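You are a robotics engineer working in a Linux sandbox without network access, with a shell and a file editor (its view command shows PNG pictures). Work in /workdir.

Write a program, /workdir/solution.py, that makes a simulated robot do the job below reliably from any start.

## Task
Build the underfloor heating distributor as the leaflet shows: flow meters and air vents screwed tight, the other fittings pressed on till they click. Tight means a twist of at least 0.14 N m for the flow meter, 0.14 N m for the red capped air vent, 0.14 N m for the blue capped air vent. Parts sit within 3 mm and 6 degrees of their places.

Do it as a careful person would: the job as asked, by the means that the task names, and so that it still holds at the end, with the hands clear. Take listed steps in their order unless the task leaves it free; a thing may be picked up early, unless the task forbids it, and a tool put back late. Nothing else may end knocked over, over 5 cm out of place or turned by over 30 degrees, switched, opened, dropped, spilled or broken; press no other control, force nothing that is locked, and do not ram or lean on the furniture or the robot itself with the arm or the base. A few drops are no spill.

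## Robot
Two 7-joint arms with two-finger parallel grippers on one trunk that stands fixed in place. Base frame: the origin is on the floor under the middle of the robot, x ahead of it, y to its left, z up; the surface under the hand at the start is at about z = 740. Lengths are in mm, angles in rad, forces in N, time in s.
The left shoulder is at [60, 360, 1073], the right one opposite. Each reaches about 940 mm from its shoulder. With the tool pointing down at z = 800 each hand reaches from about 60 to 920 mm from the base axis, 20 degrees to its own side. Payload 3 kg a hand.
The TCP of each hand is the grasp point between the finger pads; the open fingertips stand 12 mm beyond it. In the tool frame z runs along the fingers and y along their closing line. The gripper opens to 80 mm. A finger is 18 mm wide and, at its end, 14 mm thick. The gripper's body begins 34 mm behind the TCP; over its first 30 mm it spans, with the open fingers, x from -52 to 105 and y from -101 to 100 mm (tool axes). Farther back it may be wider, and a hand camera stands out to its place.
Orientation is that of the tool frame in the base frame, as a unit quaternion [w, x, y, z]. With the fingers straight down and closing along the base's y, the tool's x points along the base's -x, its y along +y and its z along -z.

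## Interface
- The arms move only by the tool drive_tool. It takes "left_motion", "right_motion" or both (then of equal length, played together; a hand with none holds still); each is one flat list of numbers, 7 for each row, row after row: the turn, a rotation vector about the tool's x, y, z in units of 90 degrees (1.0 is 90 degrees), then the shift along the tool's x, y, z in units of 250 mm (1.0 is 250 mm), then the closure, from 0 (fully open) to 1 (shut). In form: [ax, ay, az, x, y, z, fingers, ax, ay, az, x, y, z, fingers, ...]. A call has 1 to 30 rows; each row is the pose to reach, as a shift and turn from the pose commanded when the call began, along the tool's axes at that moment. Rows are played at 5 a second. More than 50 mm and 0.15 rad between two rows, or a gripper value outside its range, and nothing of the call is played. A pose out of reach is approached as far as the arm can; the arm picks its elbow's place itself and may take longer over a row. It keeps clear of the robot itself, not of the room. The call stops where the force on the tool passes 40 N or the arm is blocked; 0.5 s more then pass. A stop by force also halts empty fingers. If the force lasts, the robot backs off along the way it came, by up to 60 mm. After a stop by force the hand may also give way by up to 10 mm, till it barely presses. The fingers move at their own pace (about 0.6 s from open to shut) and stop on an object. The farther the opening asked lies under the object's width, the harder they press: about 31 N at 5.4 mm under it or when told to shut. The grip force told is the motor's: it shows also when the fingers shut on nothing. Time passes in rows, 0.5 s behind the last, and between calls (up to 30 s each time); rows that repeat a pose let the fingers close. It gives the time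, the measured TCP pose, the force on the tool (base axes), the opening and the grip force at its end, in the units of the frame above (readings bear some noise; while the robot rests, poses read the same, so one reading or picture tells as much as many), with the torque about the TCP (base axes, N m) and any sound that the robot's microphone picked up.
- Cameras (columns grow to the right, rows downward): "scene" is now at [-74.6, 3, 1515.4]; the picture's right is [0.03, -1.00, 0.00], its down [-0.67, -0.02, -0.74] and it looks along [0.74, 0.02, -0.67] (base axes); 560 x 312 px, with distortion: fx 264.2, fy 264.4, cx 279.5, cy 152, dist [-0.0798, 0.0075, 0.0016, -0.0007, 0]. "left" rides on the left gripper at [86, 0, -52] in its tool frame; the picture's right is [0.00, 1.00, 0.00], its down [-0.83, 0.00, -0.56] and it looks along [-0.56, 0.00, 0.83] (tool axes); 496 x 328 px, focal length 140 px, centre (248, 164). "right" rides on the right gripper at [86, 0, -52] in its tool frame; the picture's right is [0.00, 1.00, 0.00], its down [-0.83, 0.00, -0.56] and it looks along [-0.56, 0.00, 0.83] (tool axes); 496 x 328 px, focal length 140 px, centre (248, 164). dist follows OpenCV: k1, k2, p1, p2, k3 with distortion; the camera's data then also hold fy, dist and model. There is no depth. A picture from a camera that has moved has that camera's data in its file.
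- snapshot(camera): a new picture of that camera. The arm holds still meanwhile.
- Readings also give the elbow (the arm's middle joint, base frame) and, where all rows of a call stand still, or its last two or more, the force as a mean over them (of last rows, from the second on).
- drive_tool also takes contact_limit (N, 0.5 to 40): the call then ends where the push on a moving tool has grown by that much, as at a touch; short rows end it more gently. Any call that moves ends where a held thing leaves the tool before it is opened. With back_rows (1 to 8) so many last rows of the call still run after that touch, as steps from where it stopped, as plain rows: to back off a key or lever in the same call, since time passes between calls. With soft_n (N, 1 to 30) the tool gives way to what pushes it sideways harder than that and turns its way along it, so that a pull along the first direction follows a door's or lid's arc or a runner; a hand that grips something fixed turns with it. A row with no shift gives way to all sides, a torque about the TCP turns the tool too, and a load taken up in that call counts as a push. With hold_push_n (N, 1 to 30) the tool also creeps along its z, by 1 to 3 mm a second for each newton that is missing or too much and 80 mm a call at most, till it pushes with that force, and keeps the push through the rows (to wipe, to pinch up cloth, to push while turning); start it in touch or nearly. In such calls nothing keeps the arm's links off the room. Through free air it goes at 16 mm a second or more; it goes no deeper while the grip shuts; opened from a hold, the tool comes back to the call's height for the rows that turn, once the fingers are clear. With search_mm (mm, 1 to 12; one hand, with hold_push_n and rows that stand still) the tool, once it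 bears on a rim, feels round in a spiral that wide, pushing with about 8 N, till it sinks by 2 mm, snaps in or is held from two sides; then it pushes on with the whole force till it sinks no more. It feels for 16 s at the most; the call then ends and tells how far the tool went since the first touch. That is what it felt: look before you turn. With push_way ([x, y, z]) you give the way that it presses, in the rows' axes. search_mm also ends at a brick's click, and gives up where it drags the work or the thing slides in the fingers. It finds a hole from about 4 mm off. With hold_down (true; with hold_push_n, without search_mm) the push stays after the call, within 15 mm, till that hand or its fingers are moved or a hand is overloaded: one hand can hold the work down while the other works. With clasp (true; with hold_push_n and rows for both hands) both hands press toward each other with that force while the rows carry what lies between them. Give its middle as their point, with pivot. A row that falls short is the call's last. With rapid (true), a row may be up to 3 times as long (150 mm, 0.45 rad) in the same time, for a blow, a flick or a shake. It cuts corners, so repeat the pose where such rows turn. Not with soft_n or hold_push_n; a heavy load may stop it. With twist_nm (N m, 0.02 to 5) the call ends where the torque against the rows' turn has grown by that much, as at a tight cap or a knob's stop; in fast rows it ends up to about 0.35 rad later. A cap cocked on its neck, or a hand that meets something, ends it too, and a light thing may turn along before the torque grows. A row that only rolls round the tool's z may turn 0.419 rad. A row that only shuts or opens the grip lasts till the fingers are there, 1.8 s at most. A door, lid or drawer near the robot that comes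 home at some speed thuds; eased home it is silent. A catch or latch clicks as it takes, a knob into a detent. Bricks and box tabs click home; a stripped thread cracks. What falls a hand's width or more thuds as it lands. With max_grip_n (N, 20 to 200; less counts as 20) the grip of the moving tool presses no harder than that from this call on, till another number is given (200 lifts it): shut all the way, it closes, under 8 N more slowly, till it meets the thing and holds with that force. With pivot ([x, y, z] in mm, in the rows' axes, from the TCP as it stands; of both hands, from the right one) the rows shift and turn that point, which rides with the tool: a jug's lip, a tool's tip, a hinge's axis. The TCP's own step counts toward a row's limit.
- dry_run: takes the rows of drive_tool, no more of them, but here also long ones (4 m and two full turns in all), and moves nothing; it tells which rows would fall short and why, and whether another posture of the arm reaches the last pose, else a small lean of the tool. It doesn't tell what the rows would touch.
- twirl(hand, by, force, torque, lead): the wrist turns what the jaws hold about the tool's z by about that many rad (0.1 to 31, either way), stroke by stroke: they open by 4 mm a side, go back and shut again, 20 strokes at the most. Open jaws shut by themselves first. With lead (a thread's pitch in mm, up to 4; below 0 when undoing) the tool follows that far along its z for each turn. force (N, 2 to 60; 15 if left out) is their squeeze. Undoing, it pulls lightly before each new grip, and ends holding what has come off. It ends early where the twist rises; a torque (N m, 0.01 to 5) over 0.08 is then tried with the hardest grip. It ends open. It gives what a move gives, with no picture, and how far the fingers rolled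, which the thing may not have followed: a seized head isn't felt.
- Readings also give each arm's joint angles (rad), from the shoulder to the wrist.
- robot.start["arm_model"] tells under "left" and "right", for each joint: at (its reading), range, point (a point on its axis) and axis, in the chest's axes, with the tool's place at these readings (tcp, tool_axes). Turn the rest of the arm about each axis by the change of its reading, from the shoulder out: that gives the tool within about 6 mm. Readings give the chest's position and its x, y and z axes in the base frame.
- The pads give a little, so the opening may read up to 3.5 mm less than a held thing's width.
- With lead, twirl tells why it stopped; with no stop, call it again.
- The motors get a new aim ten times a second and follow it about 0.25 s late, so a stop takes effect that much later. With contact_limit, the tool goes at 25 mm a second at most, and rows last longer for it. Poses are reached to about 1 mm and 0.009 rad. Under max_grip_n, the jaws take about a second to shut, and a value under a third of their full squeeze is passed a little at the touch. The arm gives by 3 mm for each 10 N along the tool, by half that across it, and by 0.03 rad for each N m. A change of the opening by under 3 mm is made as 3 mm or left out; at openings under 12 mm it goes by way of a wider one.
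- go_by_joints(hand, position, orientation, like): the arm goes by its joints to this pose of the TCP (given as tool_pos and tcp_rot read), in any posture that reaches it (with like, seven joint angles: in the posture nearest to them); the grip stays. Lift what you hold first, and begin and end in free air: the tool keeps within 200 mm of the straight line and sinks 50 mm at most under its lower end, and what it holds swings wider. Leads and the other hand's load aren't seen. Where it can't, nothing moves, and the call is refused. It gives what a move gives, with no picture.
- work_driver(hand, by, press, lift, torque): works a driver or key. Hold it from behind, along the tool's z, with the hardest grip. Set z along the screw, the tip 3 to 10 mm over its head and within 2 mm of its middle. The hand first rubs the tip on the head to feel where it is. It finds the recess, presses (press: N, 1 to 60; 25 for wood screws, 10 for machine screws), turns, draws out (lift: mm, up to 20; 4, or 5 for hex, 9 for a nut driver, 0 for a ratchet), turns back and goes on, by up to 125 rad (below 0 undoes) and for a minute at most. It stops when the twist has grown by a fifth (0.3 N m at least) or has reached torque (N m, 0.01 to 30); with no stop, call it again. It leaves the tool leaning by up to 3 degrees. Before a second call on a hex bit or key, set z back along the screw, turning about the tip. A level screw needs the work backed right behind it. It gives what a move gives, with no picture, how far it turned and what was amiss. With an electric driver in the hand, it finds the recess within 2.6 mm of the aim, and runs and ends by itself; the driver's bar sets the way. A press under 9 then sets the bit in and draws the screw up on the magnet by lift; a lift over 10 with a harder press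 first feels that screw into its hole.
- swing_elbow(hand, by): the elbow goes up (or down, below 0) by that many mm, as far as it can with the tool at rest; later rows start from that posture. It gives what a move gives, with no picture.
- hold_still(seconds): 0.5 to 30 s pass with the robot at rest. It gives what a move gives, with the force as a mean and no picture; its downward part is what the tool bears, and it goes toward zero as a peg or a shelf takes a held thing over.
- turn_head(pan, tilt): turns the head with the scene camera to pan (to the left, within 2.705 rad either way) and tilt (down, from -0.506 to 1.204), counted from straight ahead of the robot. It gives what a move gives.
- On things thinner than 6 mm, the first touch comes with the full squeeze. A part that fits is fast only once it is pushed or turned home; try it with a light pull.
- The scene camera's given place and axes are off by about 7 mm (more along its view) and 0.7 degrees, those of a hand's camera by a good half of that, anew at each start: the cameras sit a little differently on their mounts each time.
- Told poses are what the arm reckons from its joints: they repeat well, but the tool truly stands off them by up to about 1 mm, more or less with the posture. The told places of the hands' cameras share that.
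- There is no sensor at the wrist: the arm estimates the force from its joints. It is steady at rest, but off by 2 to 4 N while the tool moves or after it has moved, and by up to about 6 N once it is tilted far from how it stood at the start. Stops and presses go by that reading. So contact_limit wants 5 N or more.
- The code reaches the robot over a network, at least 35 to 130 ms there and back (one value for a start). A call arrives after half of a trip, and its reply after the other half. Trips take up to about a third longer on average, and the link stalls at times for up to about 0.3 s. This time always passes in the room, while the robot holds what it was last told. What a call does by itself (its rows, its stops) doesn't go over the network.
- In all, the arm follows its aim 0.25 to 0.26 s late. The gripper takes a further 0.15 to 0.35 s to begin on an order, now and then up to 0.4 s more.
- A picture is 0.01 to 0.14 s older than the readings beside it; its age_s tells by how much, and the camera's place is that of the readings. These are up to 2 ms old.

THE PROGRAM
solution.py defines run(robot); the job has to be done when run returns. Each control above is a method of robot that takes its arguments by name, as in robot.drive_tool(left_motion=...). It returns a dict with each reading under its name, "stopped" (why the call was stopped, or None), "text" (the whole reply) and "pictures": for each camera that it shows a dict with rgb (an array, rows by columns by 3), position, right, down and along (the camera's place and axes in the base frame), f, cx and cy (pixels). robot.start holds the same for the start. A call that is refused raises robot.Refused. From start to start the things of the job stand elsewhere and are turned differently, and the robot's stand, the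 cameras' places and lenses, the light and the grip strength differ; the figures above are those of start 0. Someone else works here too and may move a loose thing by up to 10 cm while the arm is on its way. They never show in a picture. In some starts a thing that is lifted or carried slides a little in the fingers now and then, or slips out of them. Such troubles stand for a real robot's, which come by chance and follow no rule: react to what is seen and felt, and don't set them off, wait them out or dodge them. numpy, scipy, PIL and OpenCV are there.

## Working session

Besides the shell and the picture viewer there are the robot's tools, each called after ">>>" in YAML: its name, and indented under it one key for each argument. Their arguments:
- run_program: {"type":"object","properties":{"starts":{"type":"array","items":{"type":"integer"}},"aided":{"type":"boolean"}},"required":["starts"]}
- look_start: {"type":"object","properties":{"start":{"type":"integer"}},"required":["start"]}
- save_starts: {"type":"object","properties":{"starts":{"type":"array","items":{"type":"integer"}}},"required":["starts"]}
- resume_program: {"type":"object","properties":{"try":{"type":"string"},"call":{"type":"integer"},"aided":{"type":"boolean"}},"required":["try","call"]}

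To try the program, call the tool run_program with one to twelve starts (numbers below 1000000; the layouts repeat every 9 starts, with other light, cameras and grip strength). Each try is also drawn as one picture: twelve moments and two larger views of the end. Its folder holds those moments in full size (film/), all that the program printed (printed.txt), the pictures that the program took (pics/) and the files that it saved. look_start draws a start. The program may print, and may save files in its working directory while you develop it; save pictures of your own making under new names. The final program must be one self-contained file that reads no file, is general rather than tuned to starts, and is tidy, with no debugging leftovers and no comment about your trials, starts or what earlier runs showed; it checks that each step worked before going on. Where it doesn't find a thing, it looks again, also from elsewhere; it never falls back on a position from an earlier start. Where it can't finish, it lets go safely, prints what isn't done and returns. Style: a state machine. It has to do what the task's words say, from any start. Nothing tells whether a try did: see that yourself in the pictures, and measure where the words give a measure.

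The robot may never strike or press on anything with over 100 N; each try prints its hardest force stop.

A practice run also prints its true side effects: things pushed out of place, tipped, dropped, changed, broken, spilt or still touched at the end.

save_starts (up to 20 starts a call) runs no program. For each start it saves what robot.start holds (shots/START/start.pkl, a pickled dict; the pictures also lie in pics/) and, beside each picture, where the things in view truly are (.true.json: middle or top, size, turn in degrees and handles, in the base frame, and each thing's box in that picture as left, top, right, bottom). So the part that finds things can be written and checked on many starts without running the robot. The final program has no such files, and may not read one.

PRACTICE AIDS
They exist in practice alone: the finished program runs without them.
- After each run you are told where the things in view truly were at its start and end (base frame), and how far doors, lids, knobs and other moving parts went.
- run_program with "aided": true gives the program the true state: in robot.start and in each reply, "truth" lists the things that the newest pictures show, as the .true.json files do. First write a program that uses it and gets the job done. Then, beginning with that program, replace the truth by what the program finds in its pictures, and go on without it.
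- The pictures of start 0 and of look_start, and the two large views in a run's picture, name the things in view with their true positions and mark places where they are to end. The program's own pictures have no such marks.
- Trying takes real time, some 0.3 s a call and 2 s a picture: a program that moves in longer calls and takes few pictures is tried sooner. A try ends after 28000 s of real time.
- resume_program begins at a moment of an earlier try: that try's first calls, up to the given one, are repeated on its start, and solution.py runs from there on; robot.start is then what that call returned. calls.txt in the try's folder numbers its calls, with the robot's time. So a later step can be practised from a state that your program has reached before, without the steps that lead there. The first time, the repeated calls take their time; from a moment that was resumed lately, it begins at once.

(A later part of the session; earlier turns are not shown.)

```bash
cd /workdir/dev; cat debug.py build.sh; cat pk.py; cat lg.py; ls; ls ../runs | tail -30
```

```text
# ======== development only
import pickle, traceback, time as _time
np.set_printoptions(precision=1, suppress=True, linewidth=200)
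class D:
    n = 0; t = 0.0; state = ''; calls = 0; log = open('log.txt', 'w'); truth = []; b = None; events = []
def L(*a):
    print('%7.1f c%d %-8s' % (D.t, D.calls, D.state), *a, file=D.log, flush=True)
def P_(p): return '%s%s' % (p.pos.round(1), tool_angles(p.rot).round(1))
def T_(t): return '%s %s tilt %.1f yaw %.1f' % (getattr(t, 'name', ''), t.pos.round(1), t.tilt, t.yaw)
def pack(w):
    f = lambda t: (t.name, t.pos, t.rot)
    return dict(table=w.table, board=w.board and f(w.board), rests=[f(t) for t in w.rests], loose=[f(t) for t in w.loose],
                missing=[f(t) for t in w.missing], slots=[(s.filled, f(s.part)) for s in w.slots])
def unpack(d):
    g = lambda t: Thing(t[0], Pose(t[1], t[2])); w = World(d['table'])
    if d['board']:
        w.board = g(d['board']); w.slots = leaflet(w.board)
        w.rests, w.loose, w.missing = ([g(t) for t in d[k]] for k in ('rests', 'loose', 'missing'))
        for s, (filled, t) in zip(w.slots, d['slots']): s.filled = filled; s.part.put(g(t))
    return w
class Stop(BaseException): pass
D.began = _time.time(); D.most_calls, D.most_time = 1400, 3600
class Spy:
    def __init__(s, r): s.r = r; s.start = r.start; s.Refused = r.Refused; D.t = r.start['time']
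    def __getattr__(s, name):
        def call(**kw):
            if D.calls > D.most_calls or _time.time() - D.began > D.most_time: raise Stop()
            D.calls += 1; x = getattr(s.r, name)(**kw); D.t = x.get('time', D.t)
            notes = [l.split('; the commanded')[0][:150] for l in x['text'].split('\n') if 'heard' in l or 'stopped' in l or 'out of reach' in l or 'short' in l]
            if name == 'drive_tool':
                h = 'left' if 'left_motion' in kw else 'right'; q = x[h + '_tcp_rot']
                L('   drive', h[0], len(kw[h + '_motion']) // 7, {k: v for k, v in kw.items() if 'motion' not in k} or '', vec(*x[h + '_tool_pos']),
                  tool_angles(Rotation.from_quat([*q[1:], q[0]]).as_matrix()), 'o', x[h + '_opening'], 'F', x[h + '_wrist_force'], 'Tz', x[h + '_ft_torque'][2],
                  [n.replace('; the commanded pose is now the measured one', '') for n in notes] or '')
                D.last = x
            elif name == 'snapshot':
                D.n += 1; h = kw['camera']; b = D.b; a = b.hands[h]; D.truth = x.get('truth', [])
                pic = dict(x['pictures'][h]); pic['rgb'] = cv2.imencode('.png', pic['rgb'])[1]
                pickle.dump(dict(picture=pic, side=h, pose=(a.pose.pos, a.pose.rot), opening=a.opening, mount=a.mount, truth=D.truth, world=pack(b.world),
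                                 part=b.move and (b.move.part.name, b.move.part.pos, b.move.part.rot)), open('%03d_%s.pk' % (D.n, D.state.lower()), 'wb'))
                near = [t for t in D.truth if b.move and b.move.part.name.split()[-1] in t['name'] and apart(t['centre'], b.move.part.middle) < 60]
                L('   look', D.n, *['%s %s z%s tilt %s yaw %s' % (t['name'][:14], t['centre'][:2], t['foot_top_z'][0], t['tilt'], t['yaw']) for t in near])
            else: L('  ', name, x['text'][:600].replace('\n', ' | '))
            return x
        return call
_settle = settle
def settle(thing, views, ways_off, *a, **k):
    fit = _settle(thing, views, ways_off, *a, **k); m = D.b and D.b.move
    if fit.points and (D.state in ('AIM', 'CHECK', 'INSERT', 'CARRY', 'FIND', 'REGRIP') or m and thing is m.part or fit.share < 0.45 and fit.points > 15 and D.state != 'SURVEY'):
        L('      fit', T_(fit.pose), 'moved', (fit.pose.pos - thing.pos).round(1), 'n', fit.points, 'share %.2f' % fit.share, len(views))
    return fit
_step = Builder.step
def step(self, state):
    D.b = self; D.state = state.name
    if state is State.PLAN:
        pickle.dump(dict(world=pack(self.world), mounts={h: a.mount for h, a in self.hands.items()}, asked={h: a.asked for h, a in self.hands.items()},
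                         side=self.hand and self.hand.side), open('plan_%04d.pk' % D.calls, 'wb'))
    t0 = _time.process_time(); nxt = _step(self, state); m = self.move
    if state is State.PLAN and nxt in (State.AIM, State.PICK):
        L('MOVE', m.side, T_(m.part), 'pick', P_(m.pick), 'place', P_(m.place), 'slot' if m.slot else 'ASIDE', 'score %.1f' % m.score)
    if state is State.INSERT and self.hand.part: L('rise %.1f' % self.rise(), 'off', (self.hand.pose.pos - self.target().pos)[:2], 'tries', len(self.tries))
    if state in (State.PRESS, State.SCREW) and self.hand.part: L('rise %.1f' % self.rise())
    if state is State.PICK and self.hand.part: L('hold', self.hand.hold.pos, 'planned', m.grip.inverse().pos)
    if nxt is State.RECOVER: L('TROUBLE')
    L('->', nxt.name, 'cpu %.1f' % (_time.process_time() - t0))
    return nxt
Builder.step = step
RESUME = None
def run(robot):
    b = Builder(Spy(robot)); D.b = b; t0 = _time.time()
    try:
        if RESUME:
            d = pickle.loads(RESUME); b.world = unpack(d['world']); b.hand = b.hands.get(d['side'])
            for h, a in b.hands.items(): a.mount = d['mounts'][h]; a.asked = d['asked'][h]
            b.run(State.PLAN)
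        else: b.run()
    except Stop:
        print('STOPPED BY CAP in', D.state)
    except Exception:
        print(traceback.format_exc()[-900:])
    print('robot %.0f s, real %.0f s, %d calls, %d pictures' % (D.t, _time.time() - t0, D.calls, D.n))
#!/bin/bash
# usage: build.sh [final] | build.sh [extra dev files...]
cd /workdir/dev
if [ "$1" = final ]; then cat src/*.py > ../solution.py; else cat src/*.py debug.py "$@" > ../solution.py; fi
python3 -m py_compile ../solution.py && wc -l ../solution.py
exec(open('/workdir/dev/load.py').read())
def unpack(d):
    g = lambda t: Thing(t[0], Pose(t[1], t[2])); w = World(d['table'])
    if d['board']:
        w.board = g(d['board']); w.slots = leaflet(w.board)
        w.rests, w.loose, w.missing = ([g(t) for t in d[k]] for k in ('rests', 'loose', 'missing'))
        for s, (filled, t) in zip(w.slots, d['slots']): s.filled = filled; s.part.put(g(t))
    return w
def pk(run,n):
    f=glob.glob('/workdir/runs/%s/%03d_*.pk'%(run,n))[0]; d=pickle.load(open(f,'rb')); p=dict(d['picture']); p['rgb']=cv2.imdecode(p['rgb'],1)
    m=d['mount']
    if not m.any():
        for g in sorted(glob.glob('/workdir/runs/%s/plan_*.pk'%run))[:1]: m=pickle.load(open(g,'rb'))['mounts'][d['side']]
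    v=View(p,m); v.tp,v.tR=d['pose']; v.opening=d['opening']; dress(v); v.world=unpack(d['world']); v.table=v.world.table; v.truth=d['truth']; v.hand=d['side']; v.name=f
    v.part=d['part'] and Thing(d['part'][0],Pose(*d['part'][1:])); return v
def T_(t): return '%s %s tilt %.1f yaw %.1f' % (getattr(t, 'name', ''), t.pos.round(1), t.tilt, t.yaw)
def around(v,p,r):
    c,d=v.project(p); s=r*v.focal/d; return np.int32([c[0]-s,c[1]-s,c[0]+s,c[1]+s])
import sys,re
# lg.py run from_line to_line [drop-regex]
L=open('/workdir/runs/%s/log.txt'%sys.argv[1]).read().split('\n'); a,b=int(sys.argv[2]),int(sys.argv[3]); drop=sys.argv[4] if len(sys.argv)>4 else 'XXXX'
prev=None; out=[]
for l in L[a-1:b]:
    if '->' in l or 'every row is in' in l or re.search(drop,l): continue
    l=re.sub(r"stopped in row (\d+) \(\w+ hand\): the ",r"@\1 ",l); l=l.replace('force on the tool changed by as much as was asked','touch').replace('torque grew by the amount asked','twist').replace("'contact_limit': ",'cl').replace("'max_grip_n': ",'g').replace("'twist_nm': ",'tw')
    l=re.sub(r' +',' ',l); l=re.sub(r'^ ?[\d.]+ ','',l); l=l.replace('[ ','[').replace(' ]',']')
    if ' fit ' in l and out and ' fit ' in out[-1] and l.split()[1] in('INSERT','CARRY') and out[-1].split()[1]==l.split()[1]: out[-1]=l[:200]; continue
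    out.append(l[:200])
print('\n'.join(out))
barp.pk
bars.py
build.sh
cal0.py
cal5.pkl
cal_run5.pkl
crop.py
debug.py
dims.py
e1.py
e10.py
e11.py
e12.py
e2.py
e3.py
e4.py
e5.py
e6.py
e7.py
e8.py
e9.py
geo.py
lg.py
lib0.py
lib1.py
lib2.py
load.py
pk.py
proto.py
protolib.py
rises.py
show.py
src
src_026
t1.py
t10.py
t11.py
t12.py
t13.py
t14.py
t15.py
t16.py
t17.py
t18.py
t19.py
t2.py
t20.py
t21.py
t3.py
t4.py
t5.py
t6.py
t7.py
t8.py
t9.py
020_start1
020_start2
021_start1
022_start10
022_start3
022_start4
022_start5
022_start6
022_start7
022_start8
022_start9
023_start0
024_start10
024_start8
024_start9
025_start0
026_start0
026_start1
026_start2
026_start3
026_start4
027_start11
027_start12
027_start13
027_start14
027_start15
027_start16
027_start17
027_start18
027_start19
```

```bash
cd /workdir; ls; cat dev/load.py; cat dev/rises.py dev/bars.py dev/t12.py dev/t19.py
```

```text
__pycache__
dev
pics
runs
shots
solution.py
start0
v
import glob,pickle,os,sys,time
for _f in sorted(glob.glob('/workdir/dev/src/*.py')): exec(compile(open(_f).read(),_f,'exec'))
np.set_printoptions(precision=2,suppress=True,linewidth=200)
SETS=sorted(glob.glob('/workdir/runs/02[02]_start*'),key=lambda d:int(d.split('start')[1]))
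def raw(f):
    r=pickle.load(open(f,'rb')); h=list(r['pictures'])[0]; return r,h
def mounts(d):
    fn=d+'/mounts.pk'
    if not os.path.exists(fn):
        out={}
        for h in SIGN:
            fs=sorted(glob.glob(d+'/*_survey.pkl')) or sorted(glob.glob(d+'/%s*.pkl'%h[0]))
            vs=[View(r['pictures'][h],np.zeros(6)) for r,g in map(raw,fs) if g==h]
            t=time.time(); out[h]=calibrate(vs,740.); print(d[-12:],h,out[h][0],round(out[h][1],2),getattr(calibrate,'info',0),round(time.time()-t,1))
        pickle.dump(out,open(fn,'wb'))
    return pickle.load(open(fn,'rb'))
def load(f):
    r,h=raw(f); m=mounts(os.path.dirname(f))[h]; v=View(r['pictures'][h],m[0]); v.table=m[1]; v.hand=h; v.truth=r.get('truth',[]); v.name=f
    st=r['state']; q=st[h+'_tcp_rot']; v.tp=vec(*st[h+'_tool_pos']); v.tR=Rotation.from_quat([*q[1:],q[0]]).as_matrix(); v.opening=st[h+'_opening']
    if 'dress' in globals(): dress(v)
    return v
def short(n):
    for k,s in (('clamp','clamp'),('flow','flow meter'),('actuator','actuator')):
        if k in n: return s
    for k,s in (('bar','bar'),('vent','vent'),('thermo','thermometer'),('wheel','wheel')):
        if k in n: return n.split()[0]+' '+s
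def true_things(v,z=None):
    out=[]
    for t in v.truth:
        n=short(t['name'])
        if n is None or t['tilt']>3: continue
        R=turn('z',t['yaw']+90); p=vec(*t['centre'][:2],t['foot_top_z'][0])
        if 'bar' in n: p=p+vec(0,0,18)-R@vec(0,22.5,0)
        out.append(Thing(n,Pose(p+(v.table-740)*UP,R)))
    return out
def dress(v):
    v.fingers=[Thing('finger',Pose(v.tp+s*v.opening/2*v.tR[:,1],v.tR@np.diag([s,s,1.]))) for s in (1,-1)]
def draw(v,things,box=None,s=4,others=(),size=None):
    im=np.ascontiguousarray(v.rgb[...,::-1]); im=(255*(im/255.)**.8).astype(np.uint8)
    if box is None:
        c=np.vstack([v.project(t.place(t.shape.corners))[0] for t in things]); box=np.r_[np.maximum(c.min(0)-8,0),np.minimum(c.max(0)+8,[495,327])].astype(int)
    x0,y0,x1,y1=box
    if size: s=size/max(x1-x0,y1-y0,1)
    M=np.float32([[-s,0,s*x1],[0,-s,s*y1]]); out=cv2.warpAffine(im,M,(size,size) if size else (int(s*(x1-x0)),int(s*(y1-y0))),flags=cv2.INTER_CUBIC)
    for t in things:
        P,px,w,i,o=outline(t,v,[u for u in others if u is not t and not (u.name==t.name and apart(u.pos,t.pos)<12)])
        if not len(P): continue
        d=edge_offsets(v,px,w,i,o,2.5)
        for p,n,e in zip(px,w,d):
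            cv2.circle(out,tuple(np.int32(M@np.r_[p,1])),1,(0,255,0) if np.isfinite(e) else (255,0,255),-1)
            if np.isfinite(e): cv2.line(out,tuple(np.int32(M@np.r_[p,1])),tuple(np.int32(M@np.r_[p+e*n,1])),(0,255,255))
    return out
def montage(ims,cols,fn='/workdir/v/a.png'):
    H=max(i.shape[0] for i in ims);W=max(i.shape[1] for i in ims); o=np.zeros((-(-len(ims)//cols)*H,cols*W,3),np.uint8)
    for k,i in enumerate(ims): o[k//cols*H:k//cols*H+i.shape[0],k%cols*W:k%cols*W+i.shape[1]]=i
    cv2.imwrite(fn,o)
import re,sys,glob,collections
S=collections.defaultdict(list)
for f in sorted(sum((glob.glob('/workdir/runs/%s*/log.txt'%a) for a in sys.argv[1:]),[])):
    cur=None
    for l in open(f):
        m=re.search(r'MOVE (\w+) (.*?) \[',l)
        if m:
            cur=[]
            if 'ASIDE' not in l: S[m.group(2).split()[-1]].append(cur)
        m=re.search(r"INSERT +rise (\S+)",l)
        if m: cur.append(m.group(1))
for k,v in S.items(): print(k,' | '.join(' '.join(c[:9])+('..%d'%len(c) if len(c)>9 else '') for c in v))
import re,sys,glob
for f in sorted(sum((glob.glob('/workdir/runs/%s*/log.txt'%a) for a in sys.argv[1:]),[])):
    on=False
    for l in open(f):
        m=re.search(r'MOVE (\w+) (.*?) \[.*pick \[(.*?)\]\[(.*?)\]',l)
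        if m:
            if on: print()
            on='bar' in m.group(2)
            if on: p=list(map(float,m.group(3).split())); print(f.split('/')[-2][-7:],m.group(2)[:4],m.group(4).split()[1:],end=' '); g=False
            continue
        if not on: continue
        if 'PICK' in l and 'max_grip' in l: g=True
        m=re.search(r'PICK +drive \w \d+ (?:\{.*?\})? *\[(.*?)\] \[.*?\] o (\S+) F \[(.*?)\]',l)
        if m and g: q=list(map(float,m.group(1).split())); print('(%.0f %.0f o%s F%.0f)'%(q[0]-p[0],q[2]-p[2],m.group(2),float(m.group(3).split(',')[2])),end=' ')
        m=re.search(r'CARRY +look \d+ .*?z(\S+) tilt (\S+)',l)
        if m: print('tilt',m.group(2),end=' ')
        if 'TROUBLE' in l: print('TROUBLE',end=' ')
    if on: print()
exec(open('load.py').read())
import itertools
def world_of(d):
    fn=d+'/world.pk'
    V=[load(f) for f in sorted(glob.glob(d+'/*_survey.pkl'))]
    w=World(np.mean([v.table for v in V]))
    if os.path.exists(fn):
        b,L=pickle.load(open(fn,'rb')); w.board=Thing('board',Pose(*b)); w.slots=leaflet(w.board); w.loose=[Thing(n,Pose(p,R)) for n,p,R in L]
        w.rests=[Thing('rest',t.at_height(w.table)) for t in w.loose if t.name in BARS]
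    else:
        w.find_board(V); w.find_missing(V); assert not w.missing,[m.name for m in w.missing]
        pickle.dump(((w.board.pos,w.board.rot),[(t.name,t.pos,t.rot) for t in w.loose]),open(fn,'wb'))
    return w
class FakeHand:
    def __init__(s,side): s.side=side; s.pose=Pose(vec(450,480*SIGN[side],950),DOWN)
    def can_reach(s,p): return True
    def travel(s,*a): pass
if __name__=='__main__':
  for d in [SETS[int(a)] for a in sys.argv[1:]]:
    t0=time.time(); w=world_of(d); B=Builder.__new__(Builder); B.world=w; B.hands={s:FakeHand(s) for s in SIGN}; B.hand=None; B.slot_tries=B.all_tries=0; print(d,round(time.time()-t0,1))
    for k in range(40):
        t0=time.time()
        try: st=B.plan()
        except Hopeless as e: print('HOPELESS',e); break
        if st is State.END: break
        m=B.move; print('%-5s %-16s %s %s -> %s %s %s sc %.1f  %.1fs'%(m.side,m.part.name,m.pick.pos.round(),tool_angles(m.pick.rot).round(),m.place.pos.round(),tool_angles(m.place.rot).round(),m.stroke if m.slot else 'ASIDE',m.score,time.time()-t0))
        if m.slot: w.loose.remove(m.part); m.slot.filled=True; B.slot_tries=0
        else: m.part.put(m.place@m.grip.inverse())
exec(open('/workdir/dev/pk.py').read())
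import collections
S=collections.defaultdict(list)
for d in sorted(glob.glob('/workdir/runs/%s*'%sys.argv[1])):
    run=os.path.basename(d)
    for f in sorted(glob.glob(d+'/*_carry.pk')):
        n=int(os.path.basename(f)[:3]); r=pickle.load(open(f,'rb')); p=Thing(r['part'][0],Pose(*r['part'][1:]))
        T=[t for t in r['truth'] if short(t['name'])==p.name and apart(t['centre'],p.middle)<40]
        if not T: continue
        t=min(T,key=lambda t:apart(t['centre'],p.middle)); e=vec(*t['centre'])-p.middle
        S[p.name.split()[-1]].append((run[-2:],n,e.round(1),t['tilt']))
for k,v in S.items():
    E=np.array([x[2] for x in v]); m=np.median(E,0)
    print(k,len(v),'median',m,'mad',np.median(abs(E-m),0),'tilts',collections.Counter(x[3] for x in v))
    for x in v:
        if np.linalg.norm(x[2]-m)>2.5 or x[3]>1: print('    ',x)
```

View /workdir/start0/pics/000_scene.png

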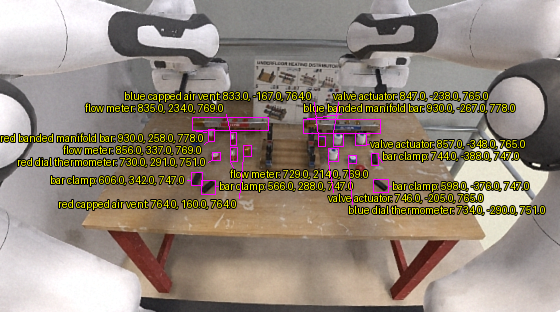

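```bash
cd /workdir/dev; python3 bars.py 027; python3 rises.py 027; python3 lg.py 027_start18 60 140 | cut -c1-220
```

```text
start11 blue ['-14.1', '28.9'] (-1 12 o32.6 F14) (1 13 o32.0 F17) (-2 13 o32.0 F12) tilt 1 
start11 red  ['-19.3', '-29.8'] (-2 2 o42.2 F3) (-1 3 o32.0 F4) (-4 6 o32.0 F2) tilt 5 
start13 blue ['-14.1', '28.9'] (0 8 o37.4 F10) (1 8 o31.9 F10) (-2 8 o31.9 F5) tilt 1 
start13 red  ['-19.3', '-29.8'] (2 11 o35.1 F10) (2 9 o31.9 F9) (-1 9 o31.9 F4) tilt 1 
start14 blue ['-14.1', '28.9'] (1 7 o32.0 F10) (1 6 o32.0 F7) (-2 6 o32.0 F5) tilt 1 
start14 red  ['-19.3', '-29.8'] (0 11 o32.0 F13) (2 9 o32.0 F10) (-2 9 o32.0 F7) tilt 1 
start15 blue ['-14.1', '28.9'] (-0 8 o37.2 F12) (1 6 o31.9 F8) (-2 6 o31.9 F5) tilt 1 
start15 red  ['-19.3', '-29.8'] (1 5 o31.9 F4) (1 3 o31.9 F3) (-2 3 o31.9 F-1) tilt 1 
start16 blue ['-14.1', '28.9'] (0 8 o37.7 F12) (1 8 o31.9 F12) (-2 8 o31.9 F7) tilt 0 
start16 red  ['-19.3', '-29.8'] (-0 1 o42.9 F2) (-1 0 o32.8 F2) (-4 2 o31.9 F-3) tilt 3 
start17 blue ['-14.1', '28.9'] (-1 1 o42.6 F2) (-1 5 o32.0 F11) (-4 5 o32.0 F4) tilt 1 
start17 red  ['-19.3', '-29.8'] (1 11 o34.3 F14) (2 10 o32.0 F14) (-1 10 o32.0 F9) tilt 1 
start18 blue ['-14.1', '28.9'] (0 2 o42.6 F2) (-0 2 o32.0 F3) (-3 3 o32.0 F-3) tilt 2 
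start18 red  ['-19.3', '-29.8'] (-1 2 o42.7 F4) (1 14 o32.6 F19) (-1 14 o32.0 F14) TROUBLE 
start19 blue ['-14.1', '28.9'] (-0 1 o42.9 F5) (-1 2 o31.8 F5) (-4 2 o31.8 F-0) tilt 0 
start19 red  ['-19.3', '-29.8'] (1 2 o42.5 F4) (0 2 o32.2 F1) (-4 2 o31.8 F-4) tilt 0 
bar -0.4 | 0.1 | -0.2 | -0.6 | -0.6 | 0.1 | 0.5 | -0.1 | -0.4 | 30.0 30.9 0.0 | 5.5 24.0 0.1 | 19.9 32.1 -0.2 | 0.5 |  | -0.5 | 27.6 -0.0
clamp 2.1 | 6.3 6.5 6.4 6.5 6.1 6.1 6.1 -1.4 | 1.5 | 5.9 5.8 5.5 4.1 3.6 3.4 3.0 | 5.5 5.3 4.0 3.2 2.2 2.0 0.9 0.2 0.1..13 | 5.5 5.2 3.2 2.1 1.5 0.9 2.3 0.7 0.2..13 | 4.8 4.4 4.2 4.2 3.8 2.2 1.6 1.0 | 6.1 3.6 | 2.0 |  | 5.3 3.9 3.5 3.0 2.6 2.4 2.0 2.1 | 1.8 | 1.8 | 1.8 | 1.9 | 4.1 | 17.0 9.8 9.7 9.8 8.1 3.1 |  | 4.9 -0.2 -0.6 -0.9 -1.4 -1.9 -2.9 -3.0 11.0 | 16.8 16.9 16.7 15.9 16.4 15.9 15.6 15.7 15.6..14 | 5.7 -1.2 | 2.1 | 7.1 8.6 7.4 2.3 | 4.4 4.0 | 2.1 | 1.6 | 2.1 | 2.0 | 4.4 | 6.6 4.4 | 2.5 | 2.6
meter 5.8 | 5.7 | 8.6 9.0 5.6 | 4.8 | 5.7 | 5.7 | 5.7 | 5.8 | 5.6 | 7.7 5.1 | 5.5 | 5.9 | 5.6 | 5.8 | 5.4 | 5.7 | 5.3 | 5.4
actuator 1.7 | 1.4 | 1.5 | 1.7 | 1.6 | 9.9 10.2 9.6 9.6 9.9 9.6 10.1 9.9 9.4..11 | 1.6 | 1.5 | 0.9 | 9.2 7.0 7.0 1.9 |  | 1.5 | 2.0 | 1.5 | 1.7 | 1.7 | 1.5 | 1.1 | 1.5
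vent 4.9 | 5.0 | 4.3 | 4.5 | 7.8 8.4 8.0 7.2 9.5 4.5 | 7.0 9.0 9.0 7.9 4.8 | 4.6 | 6.6 7.8 8.2 7.1 4.6 | 4.8 | 6.6 7.8 8.9 5.1 | 7.3 7.2 4.7 | 7.3 8.1 7.8 4.7
thermometer 9.8 10.8 9.9 8.0 8.2 7.9 3.4 8.1 | 6.1 | 3.3 |  |  |  |  |  |  |  |  | 5.8 -0.9 | 10.9 10.7 10.4 8.1 7.5 4.5 10.5 10.6 10.7..24 | 6.4 -1.8 3.8 3.7 4.5 4.1 5.3 5.8 3.5..10 | 5.7 -0.1 | 6.5 | 6.2
wheel 8.7 8.6 8.7 8.6 8.6 -0.1 | 8.5 10.0 9.8 10.0 1.7 | 7.0 1.3 | 10.7 10.7 10.5 10.5 10.6 10.6 10.5 10.5 10.3..11
c51 LAY drive r 2 [582.3 -174.9 773.7] [59.9 19.7 -0.1] o 42.9 F [0.6, -1.1, 0.2] Tz 0.14 
c52 LAY drive r 5 [581.6 -175.8 823.3] [59.8 19.9 -0.1] o 42.9 F [0.6, -1.1, -0.2] Tz -0.15 
c53 LAY look 23 blue capped ai [583.0, -174.0] z740.0 tilt 0 yaw -120.0
c53 LAY fit blue vent [582.4 -173.9 739.] tilt 0.0 yaw 179.8 moved [-0.3 0.4 0.] n 87 share 0.94 1
c54 PLAN drive r 14 [450. -480.7 947.7] [-0.2 -0. 0.3] o 79.9 F [0.6, 0.6, -1.1] Tz -0.14 
c55 PLAN MOVE left red vent [763.3 161.9 739.] tilt 0.0 yaw -31.3 pick [763.3 161.9 769.5][-46.3 -0. 0.] place [582.8 125.6 769.5][-45. -0. 0.] ASIDE score 9.9
c56 PICK drive l 20 [762.8 163.3 822.1] [-46.3 -0.1 0.5] o 43.0 F [-0.7, 0.6, 0.9] Tz 0.22 
c57 PICK look 24 red capped air [764.0, 161.0] z740.0 tilt 0 yaw -65.0
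c57 PICK fit red vent [763.3 162.2 739.] tilt 0.0 yaw -31.3 moved [0. 0.3 0.] n 82 share 0.87 1
c58 PICK drive l 7 {cl8.0} [763.2 162. 769.5] [-46.3 -0.1 -0.3] o 43.0 F [0.3, 1.3, 0.8] Tz 0.16 
c59 PICK look 25 red capped air [764.0, 161.0] z740.0 tilt 0 yaw -65.0
c59 PICK fit red vent [762.8 162.5 739.] tilt 0.0 yaw -31.3 moved [-0.6 0.3 0.] n 75 share 0.76 1
c59 PICK fit red vent [763. 162.3 739.] tilt 0.0 yaw -31.3 moved [-0.3 0.1 0.] n 157 share 0.78 2
c60 PICK drive l 2 {g200} [763.1 161.9 769.6] [-46.3 -0.1 -0.3] o 28.1 F [-0.1, 1.2, 0.8] Tz 0.14 
c60 PICK hold [0.3 0. 30.6] planned [0. 0. 30.5]
c61 CARRY drive l 12 [582.8 125.8 779.2] [-45.2 -0.3 0.] o 28.1 F [0.8, 0.2, -0.9] Tz 0.09 
c62 LAY drive l 8 {cl8.0} [583.1 125.6 769.7] [-44.6 0.4 0.2] o 28.1 F [-0.7, 0.5, 4.9] Tz 0.1 
c63 LAY drive l 2 [583. 125.5 767.7] [-44.6 0.4 0.2] o 42.1 F [0.3, 0.9, 1.4] Tz 0.14 
c64 LAY drive l 5 [582.5 125.3 823.4] [-44.6 0.4 0.2] o 42.1 F [0.2, 0.0, 1.5] Tz 0.08 
c65 LAY look 26 red capped air [584.0, 124.0] z740.0 tilt 0 yaw -64.0
c65 LAY fit red vent [584. 126. 739.] tilt 0.0 yaw -29.6 moved [0.9 0.3 0.] n 82 share 0.88 1
c66 PLAN drive l 14 [452.4 481.1 949.2] [-0.1 -0.3 -0.1] o 80.0 F [0.6, -0.5, -0.3] Tz 0.03 
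c67 PLAN MOVE right actuator [847.1 -238.5 739.] tilt 0.0 yaw -154.1 pick [846.2 -238.6 774.3][10.9 15. 0.] place [582. -264.7 774.3][15. 15. 0.] ASIDE score 9.4
c68 PICK drive r 20 [845.4 -236.5 824.1] [11. 14.8 -0.2] o 52.9 F [-1.3, -0.5, 0.1] Tz 0.03 
c69 PICK look 27 valve actuator [847.0, -238.0] z740.0 tilt 0 yaw -81.0
c69 PICK fit actuator [847. -238.2 739.] tilt 0.0 yaw -154.1 moved [-0.1 0.3 0.] n 95 share 0.97 1
c70 PICK drive r 7 {cl8.0} [846.5 -238.6 775.3] [11. 15.5 -0.2] o 52.9 F [-0.3, -0.8, 0.5] Tz 0.07 
c71 PICK look 28 valve actuator [847.0, -238.0] z740.0 tilt 0 yaw -81.0
c71 PICK fit actuator [846.8 -238.2 739.] tilt 0.0 yaw -154.1 moved [-0.2 -0. 0.] n 85 share 0.85 1
c71 PICK fit actuator [846.9 -238.2 739.] tilt 0.0 yaw -154.1 moved [-0.1 -0. 0.] n 180 share 0.91 2
c72 PICK drive r 2 {g200} [846.4 -238.6 775.2] [11. 15.5 -0.2] o 38.5 F [-0.4, -0.5, 0.0] Tz 0.08 
c72 PICK hold [9.1 -0. 35.1] planned [8.3 -0. 34.4]
c73 CARRY drive r 16 [582.1 -264.6 786.4] [15.1 14.9 0.1] o 38.5 F [-0.2, -0.3, 0.3] Tz -0.05 
c74 LAY drive r 8 {cl8.0} [582.6 -265. 775.2] [15.1 15.1 0.1] o 38.5 F [-0.1, -0.1, 4.0] Tz 0.05 
c75 LAY drive r 2 [582.6 -265. 775.2] [15.1 15.2 0.1] o 53.5 F [-0.6, -0.4, 0.9] Tz 0.05 
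c76 LAY drive r 5 [582. -264.8 822.] [15.1 15.1 0.1] o 53.5 F [0.0, -0.6, 0.0] Tz 0.04 
c77 LAY look 29 valve actuator [583.0, -265.0] z740.0 tilt 0 yaw -77.0
c77 LAY fit actuator [583.2 -264.8 739.] tilt 0.0 yaw -149.9 moved [0.3 0.1 0.] n 96 share 0.96 1
c77 LAY fit red wheel [671.5 -309.2 739.] tilt 0.0 yaw -129.8 moved [0. 0. 0.] n 101 share 0.00 1
c78 FIND drive r 10 [651.5 -419.2 909.6] [55.1 4.7 0.1] o 80.0 F [-0.3, -0.5, 0.1] Tz 0.0 
c79 FIND look 30 valve actuator [583.0, -265.0] z740.0 tilt 0 yaw -77.0
c80 FIND drive r 11 [602.1 -309.1 908.8] [-0.2 5.2 0.] o 80.0 F [0.3, -1.7, 0.0] Tz -0.01 
c81 FIND look 31 valve actuator [583.0, -265.0] z740.0 tilt 0 yaw -77.0
c82 FIND drive r 10 [641.5 -199.1 908.3] [-45. -0.1 -0.] o 80.0 F [-1.3, -0.8, -0.6] Tz 0.04 
c83 FIND look 32 valve actuator [583.0, -265.0] z740.0 tilt 0 yaw -77.0
c83 FIND fit actuator [582.7 -265.3 739.] tilt 0.0 yaw -149.9 moved [-0.5 -0.5 0.] n 102 share 0.99 1
c83 FIND fit blue vent [582.5 -174.7 739.] tilt 0.0 yaw 179.8 moved [-0.2 -0.6 0.] n 71 share 0.77 1
c83 FIND fit red wheel [696.1 -228. 739.] tilt 0.0 yaw 55.6 moved [0.6 0. 0.] n 270 share 0.93 3
c84 PLAN MOVE right blue bar [930.3 -290.3 765.] tilt 0.0 yaw -0.1 pick [925.8 -266.2 783.9][-82.5 -14.1 28.9] place [709.8 -0.4 798.3][-90. -16. -0.] slot score -10.8
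c85 AIM drive r 14 [664.5 -0.7 825.2] [-90. -16. -0.2] o 60.0 F [1.0, -1.5, -0.4] Tz 0.15 
c86 AIM look 33 blue banded ma [930.0, -266.0] z748.0 tilt 0 yaw -90.0
c87 AIM drive r 5 [709.7 -0.3 826.1] [-89.6 -16.1 0.4] o 60.0 F [0.3, -1.6, 0.1] Tz 0.06 
c88 AIM look 34 blue banded ma [930.0, -266.0] z748.0 tilt 0 yaw -90.0
c88 AIM fit board [757.5 -24.9 739.] tilt 0.0 yaw 0.0 moved [-0.3 -0.5 0.] n 433 share 0.72 2
c89 PICK drive r 13 [891.4 -271.5 844.9] [-88.5 -3.7 28.] o 63.0 F [-0.8, 0.6, -0.5] Tz -0.1 
c90 PICK look 35 blue banded ma [930.0, -266.0] z748.0 tilt 0 yaw -90.0
c90 PICK fit blue bar [930.1 -290.1 765.] tilt 0.0 yaw 0.1 moved [-0.2 0.2 0.] n 358 share 0.78 1
c91 PICK drive r 8 {cl8.0} [926. -265.1 784.5] [-88.2 -3.3 27.8] o 63.0 F [-0.1, -0.8, 0.0] Tz 0.02 
c92 PICK look 36 blue banded ma [930.0, -266.0] z748.0 tilt 0 yaw -90.0
c92 PICK fit blue bar [930.1 -290.2 765.] tilt 0.0 yaw 0.2 moved [-0. -0.1 0.] n 195 share 0.50 1
c93 PICK drive r 2 {g200} [926.1 -265.4 785.7] [-88.2 -3.3 27.7] o 42.6 F [1.2, -1.3, 2.4] Tz 0.03 
c94 PICK drive r 6 [925.4 -265.4 785.9] [-85.8 -7.5 28.3] o 32.0 F [1.5, -1.5, 2.9] Tz 0.01 ['@4 held thing left the tool']
c95 PICK drive r 2 [922.7 -265.5 787.] [-82.4 -13.5 28.6] o 32.0 F [0.0, -0.3, -3.3] Tz -0.14 
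c95 PICK hold [-28.4 0. 12.] planned [-28.3 -4.9 11.5]
```

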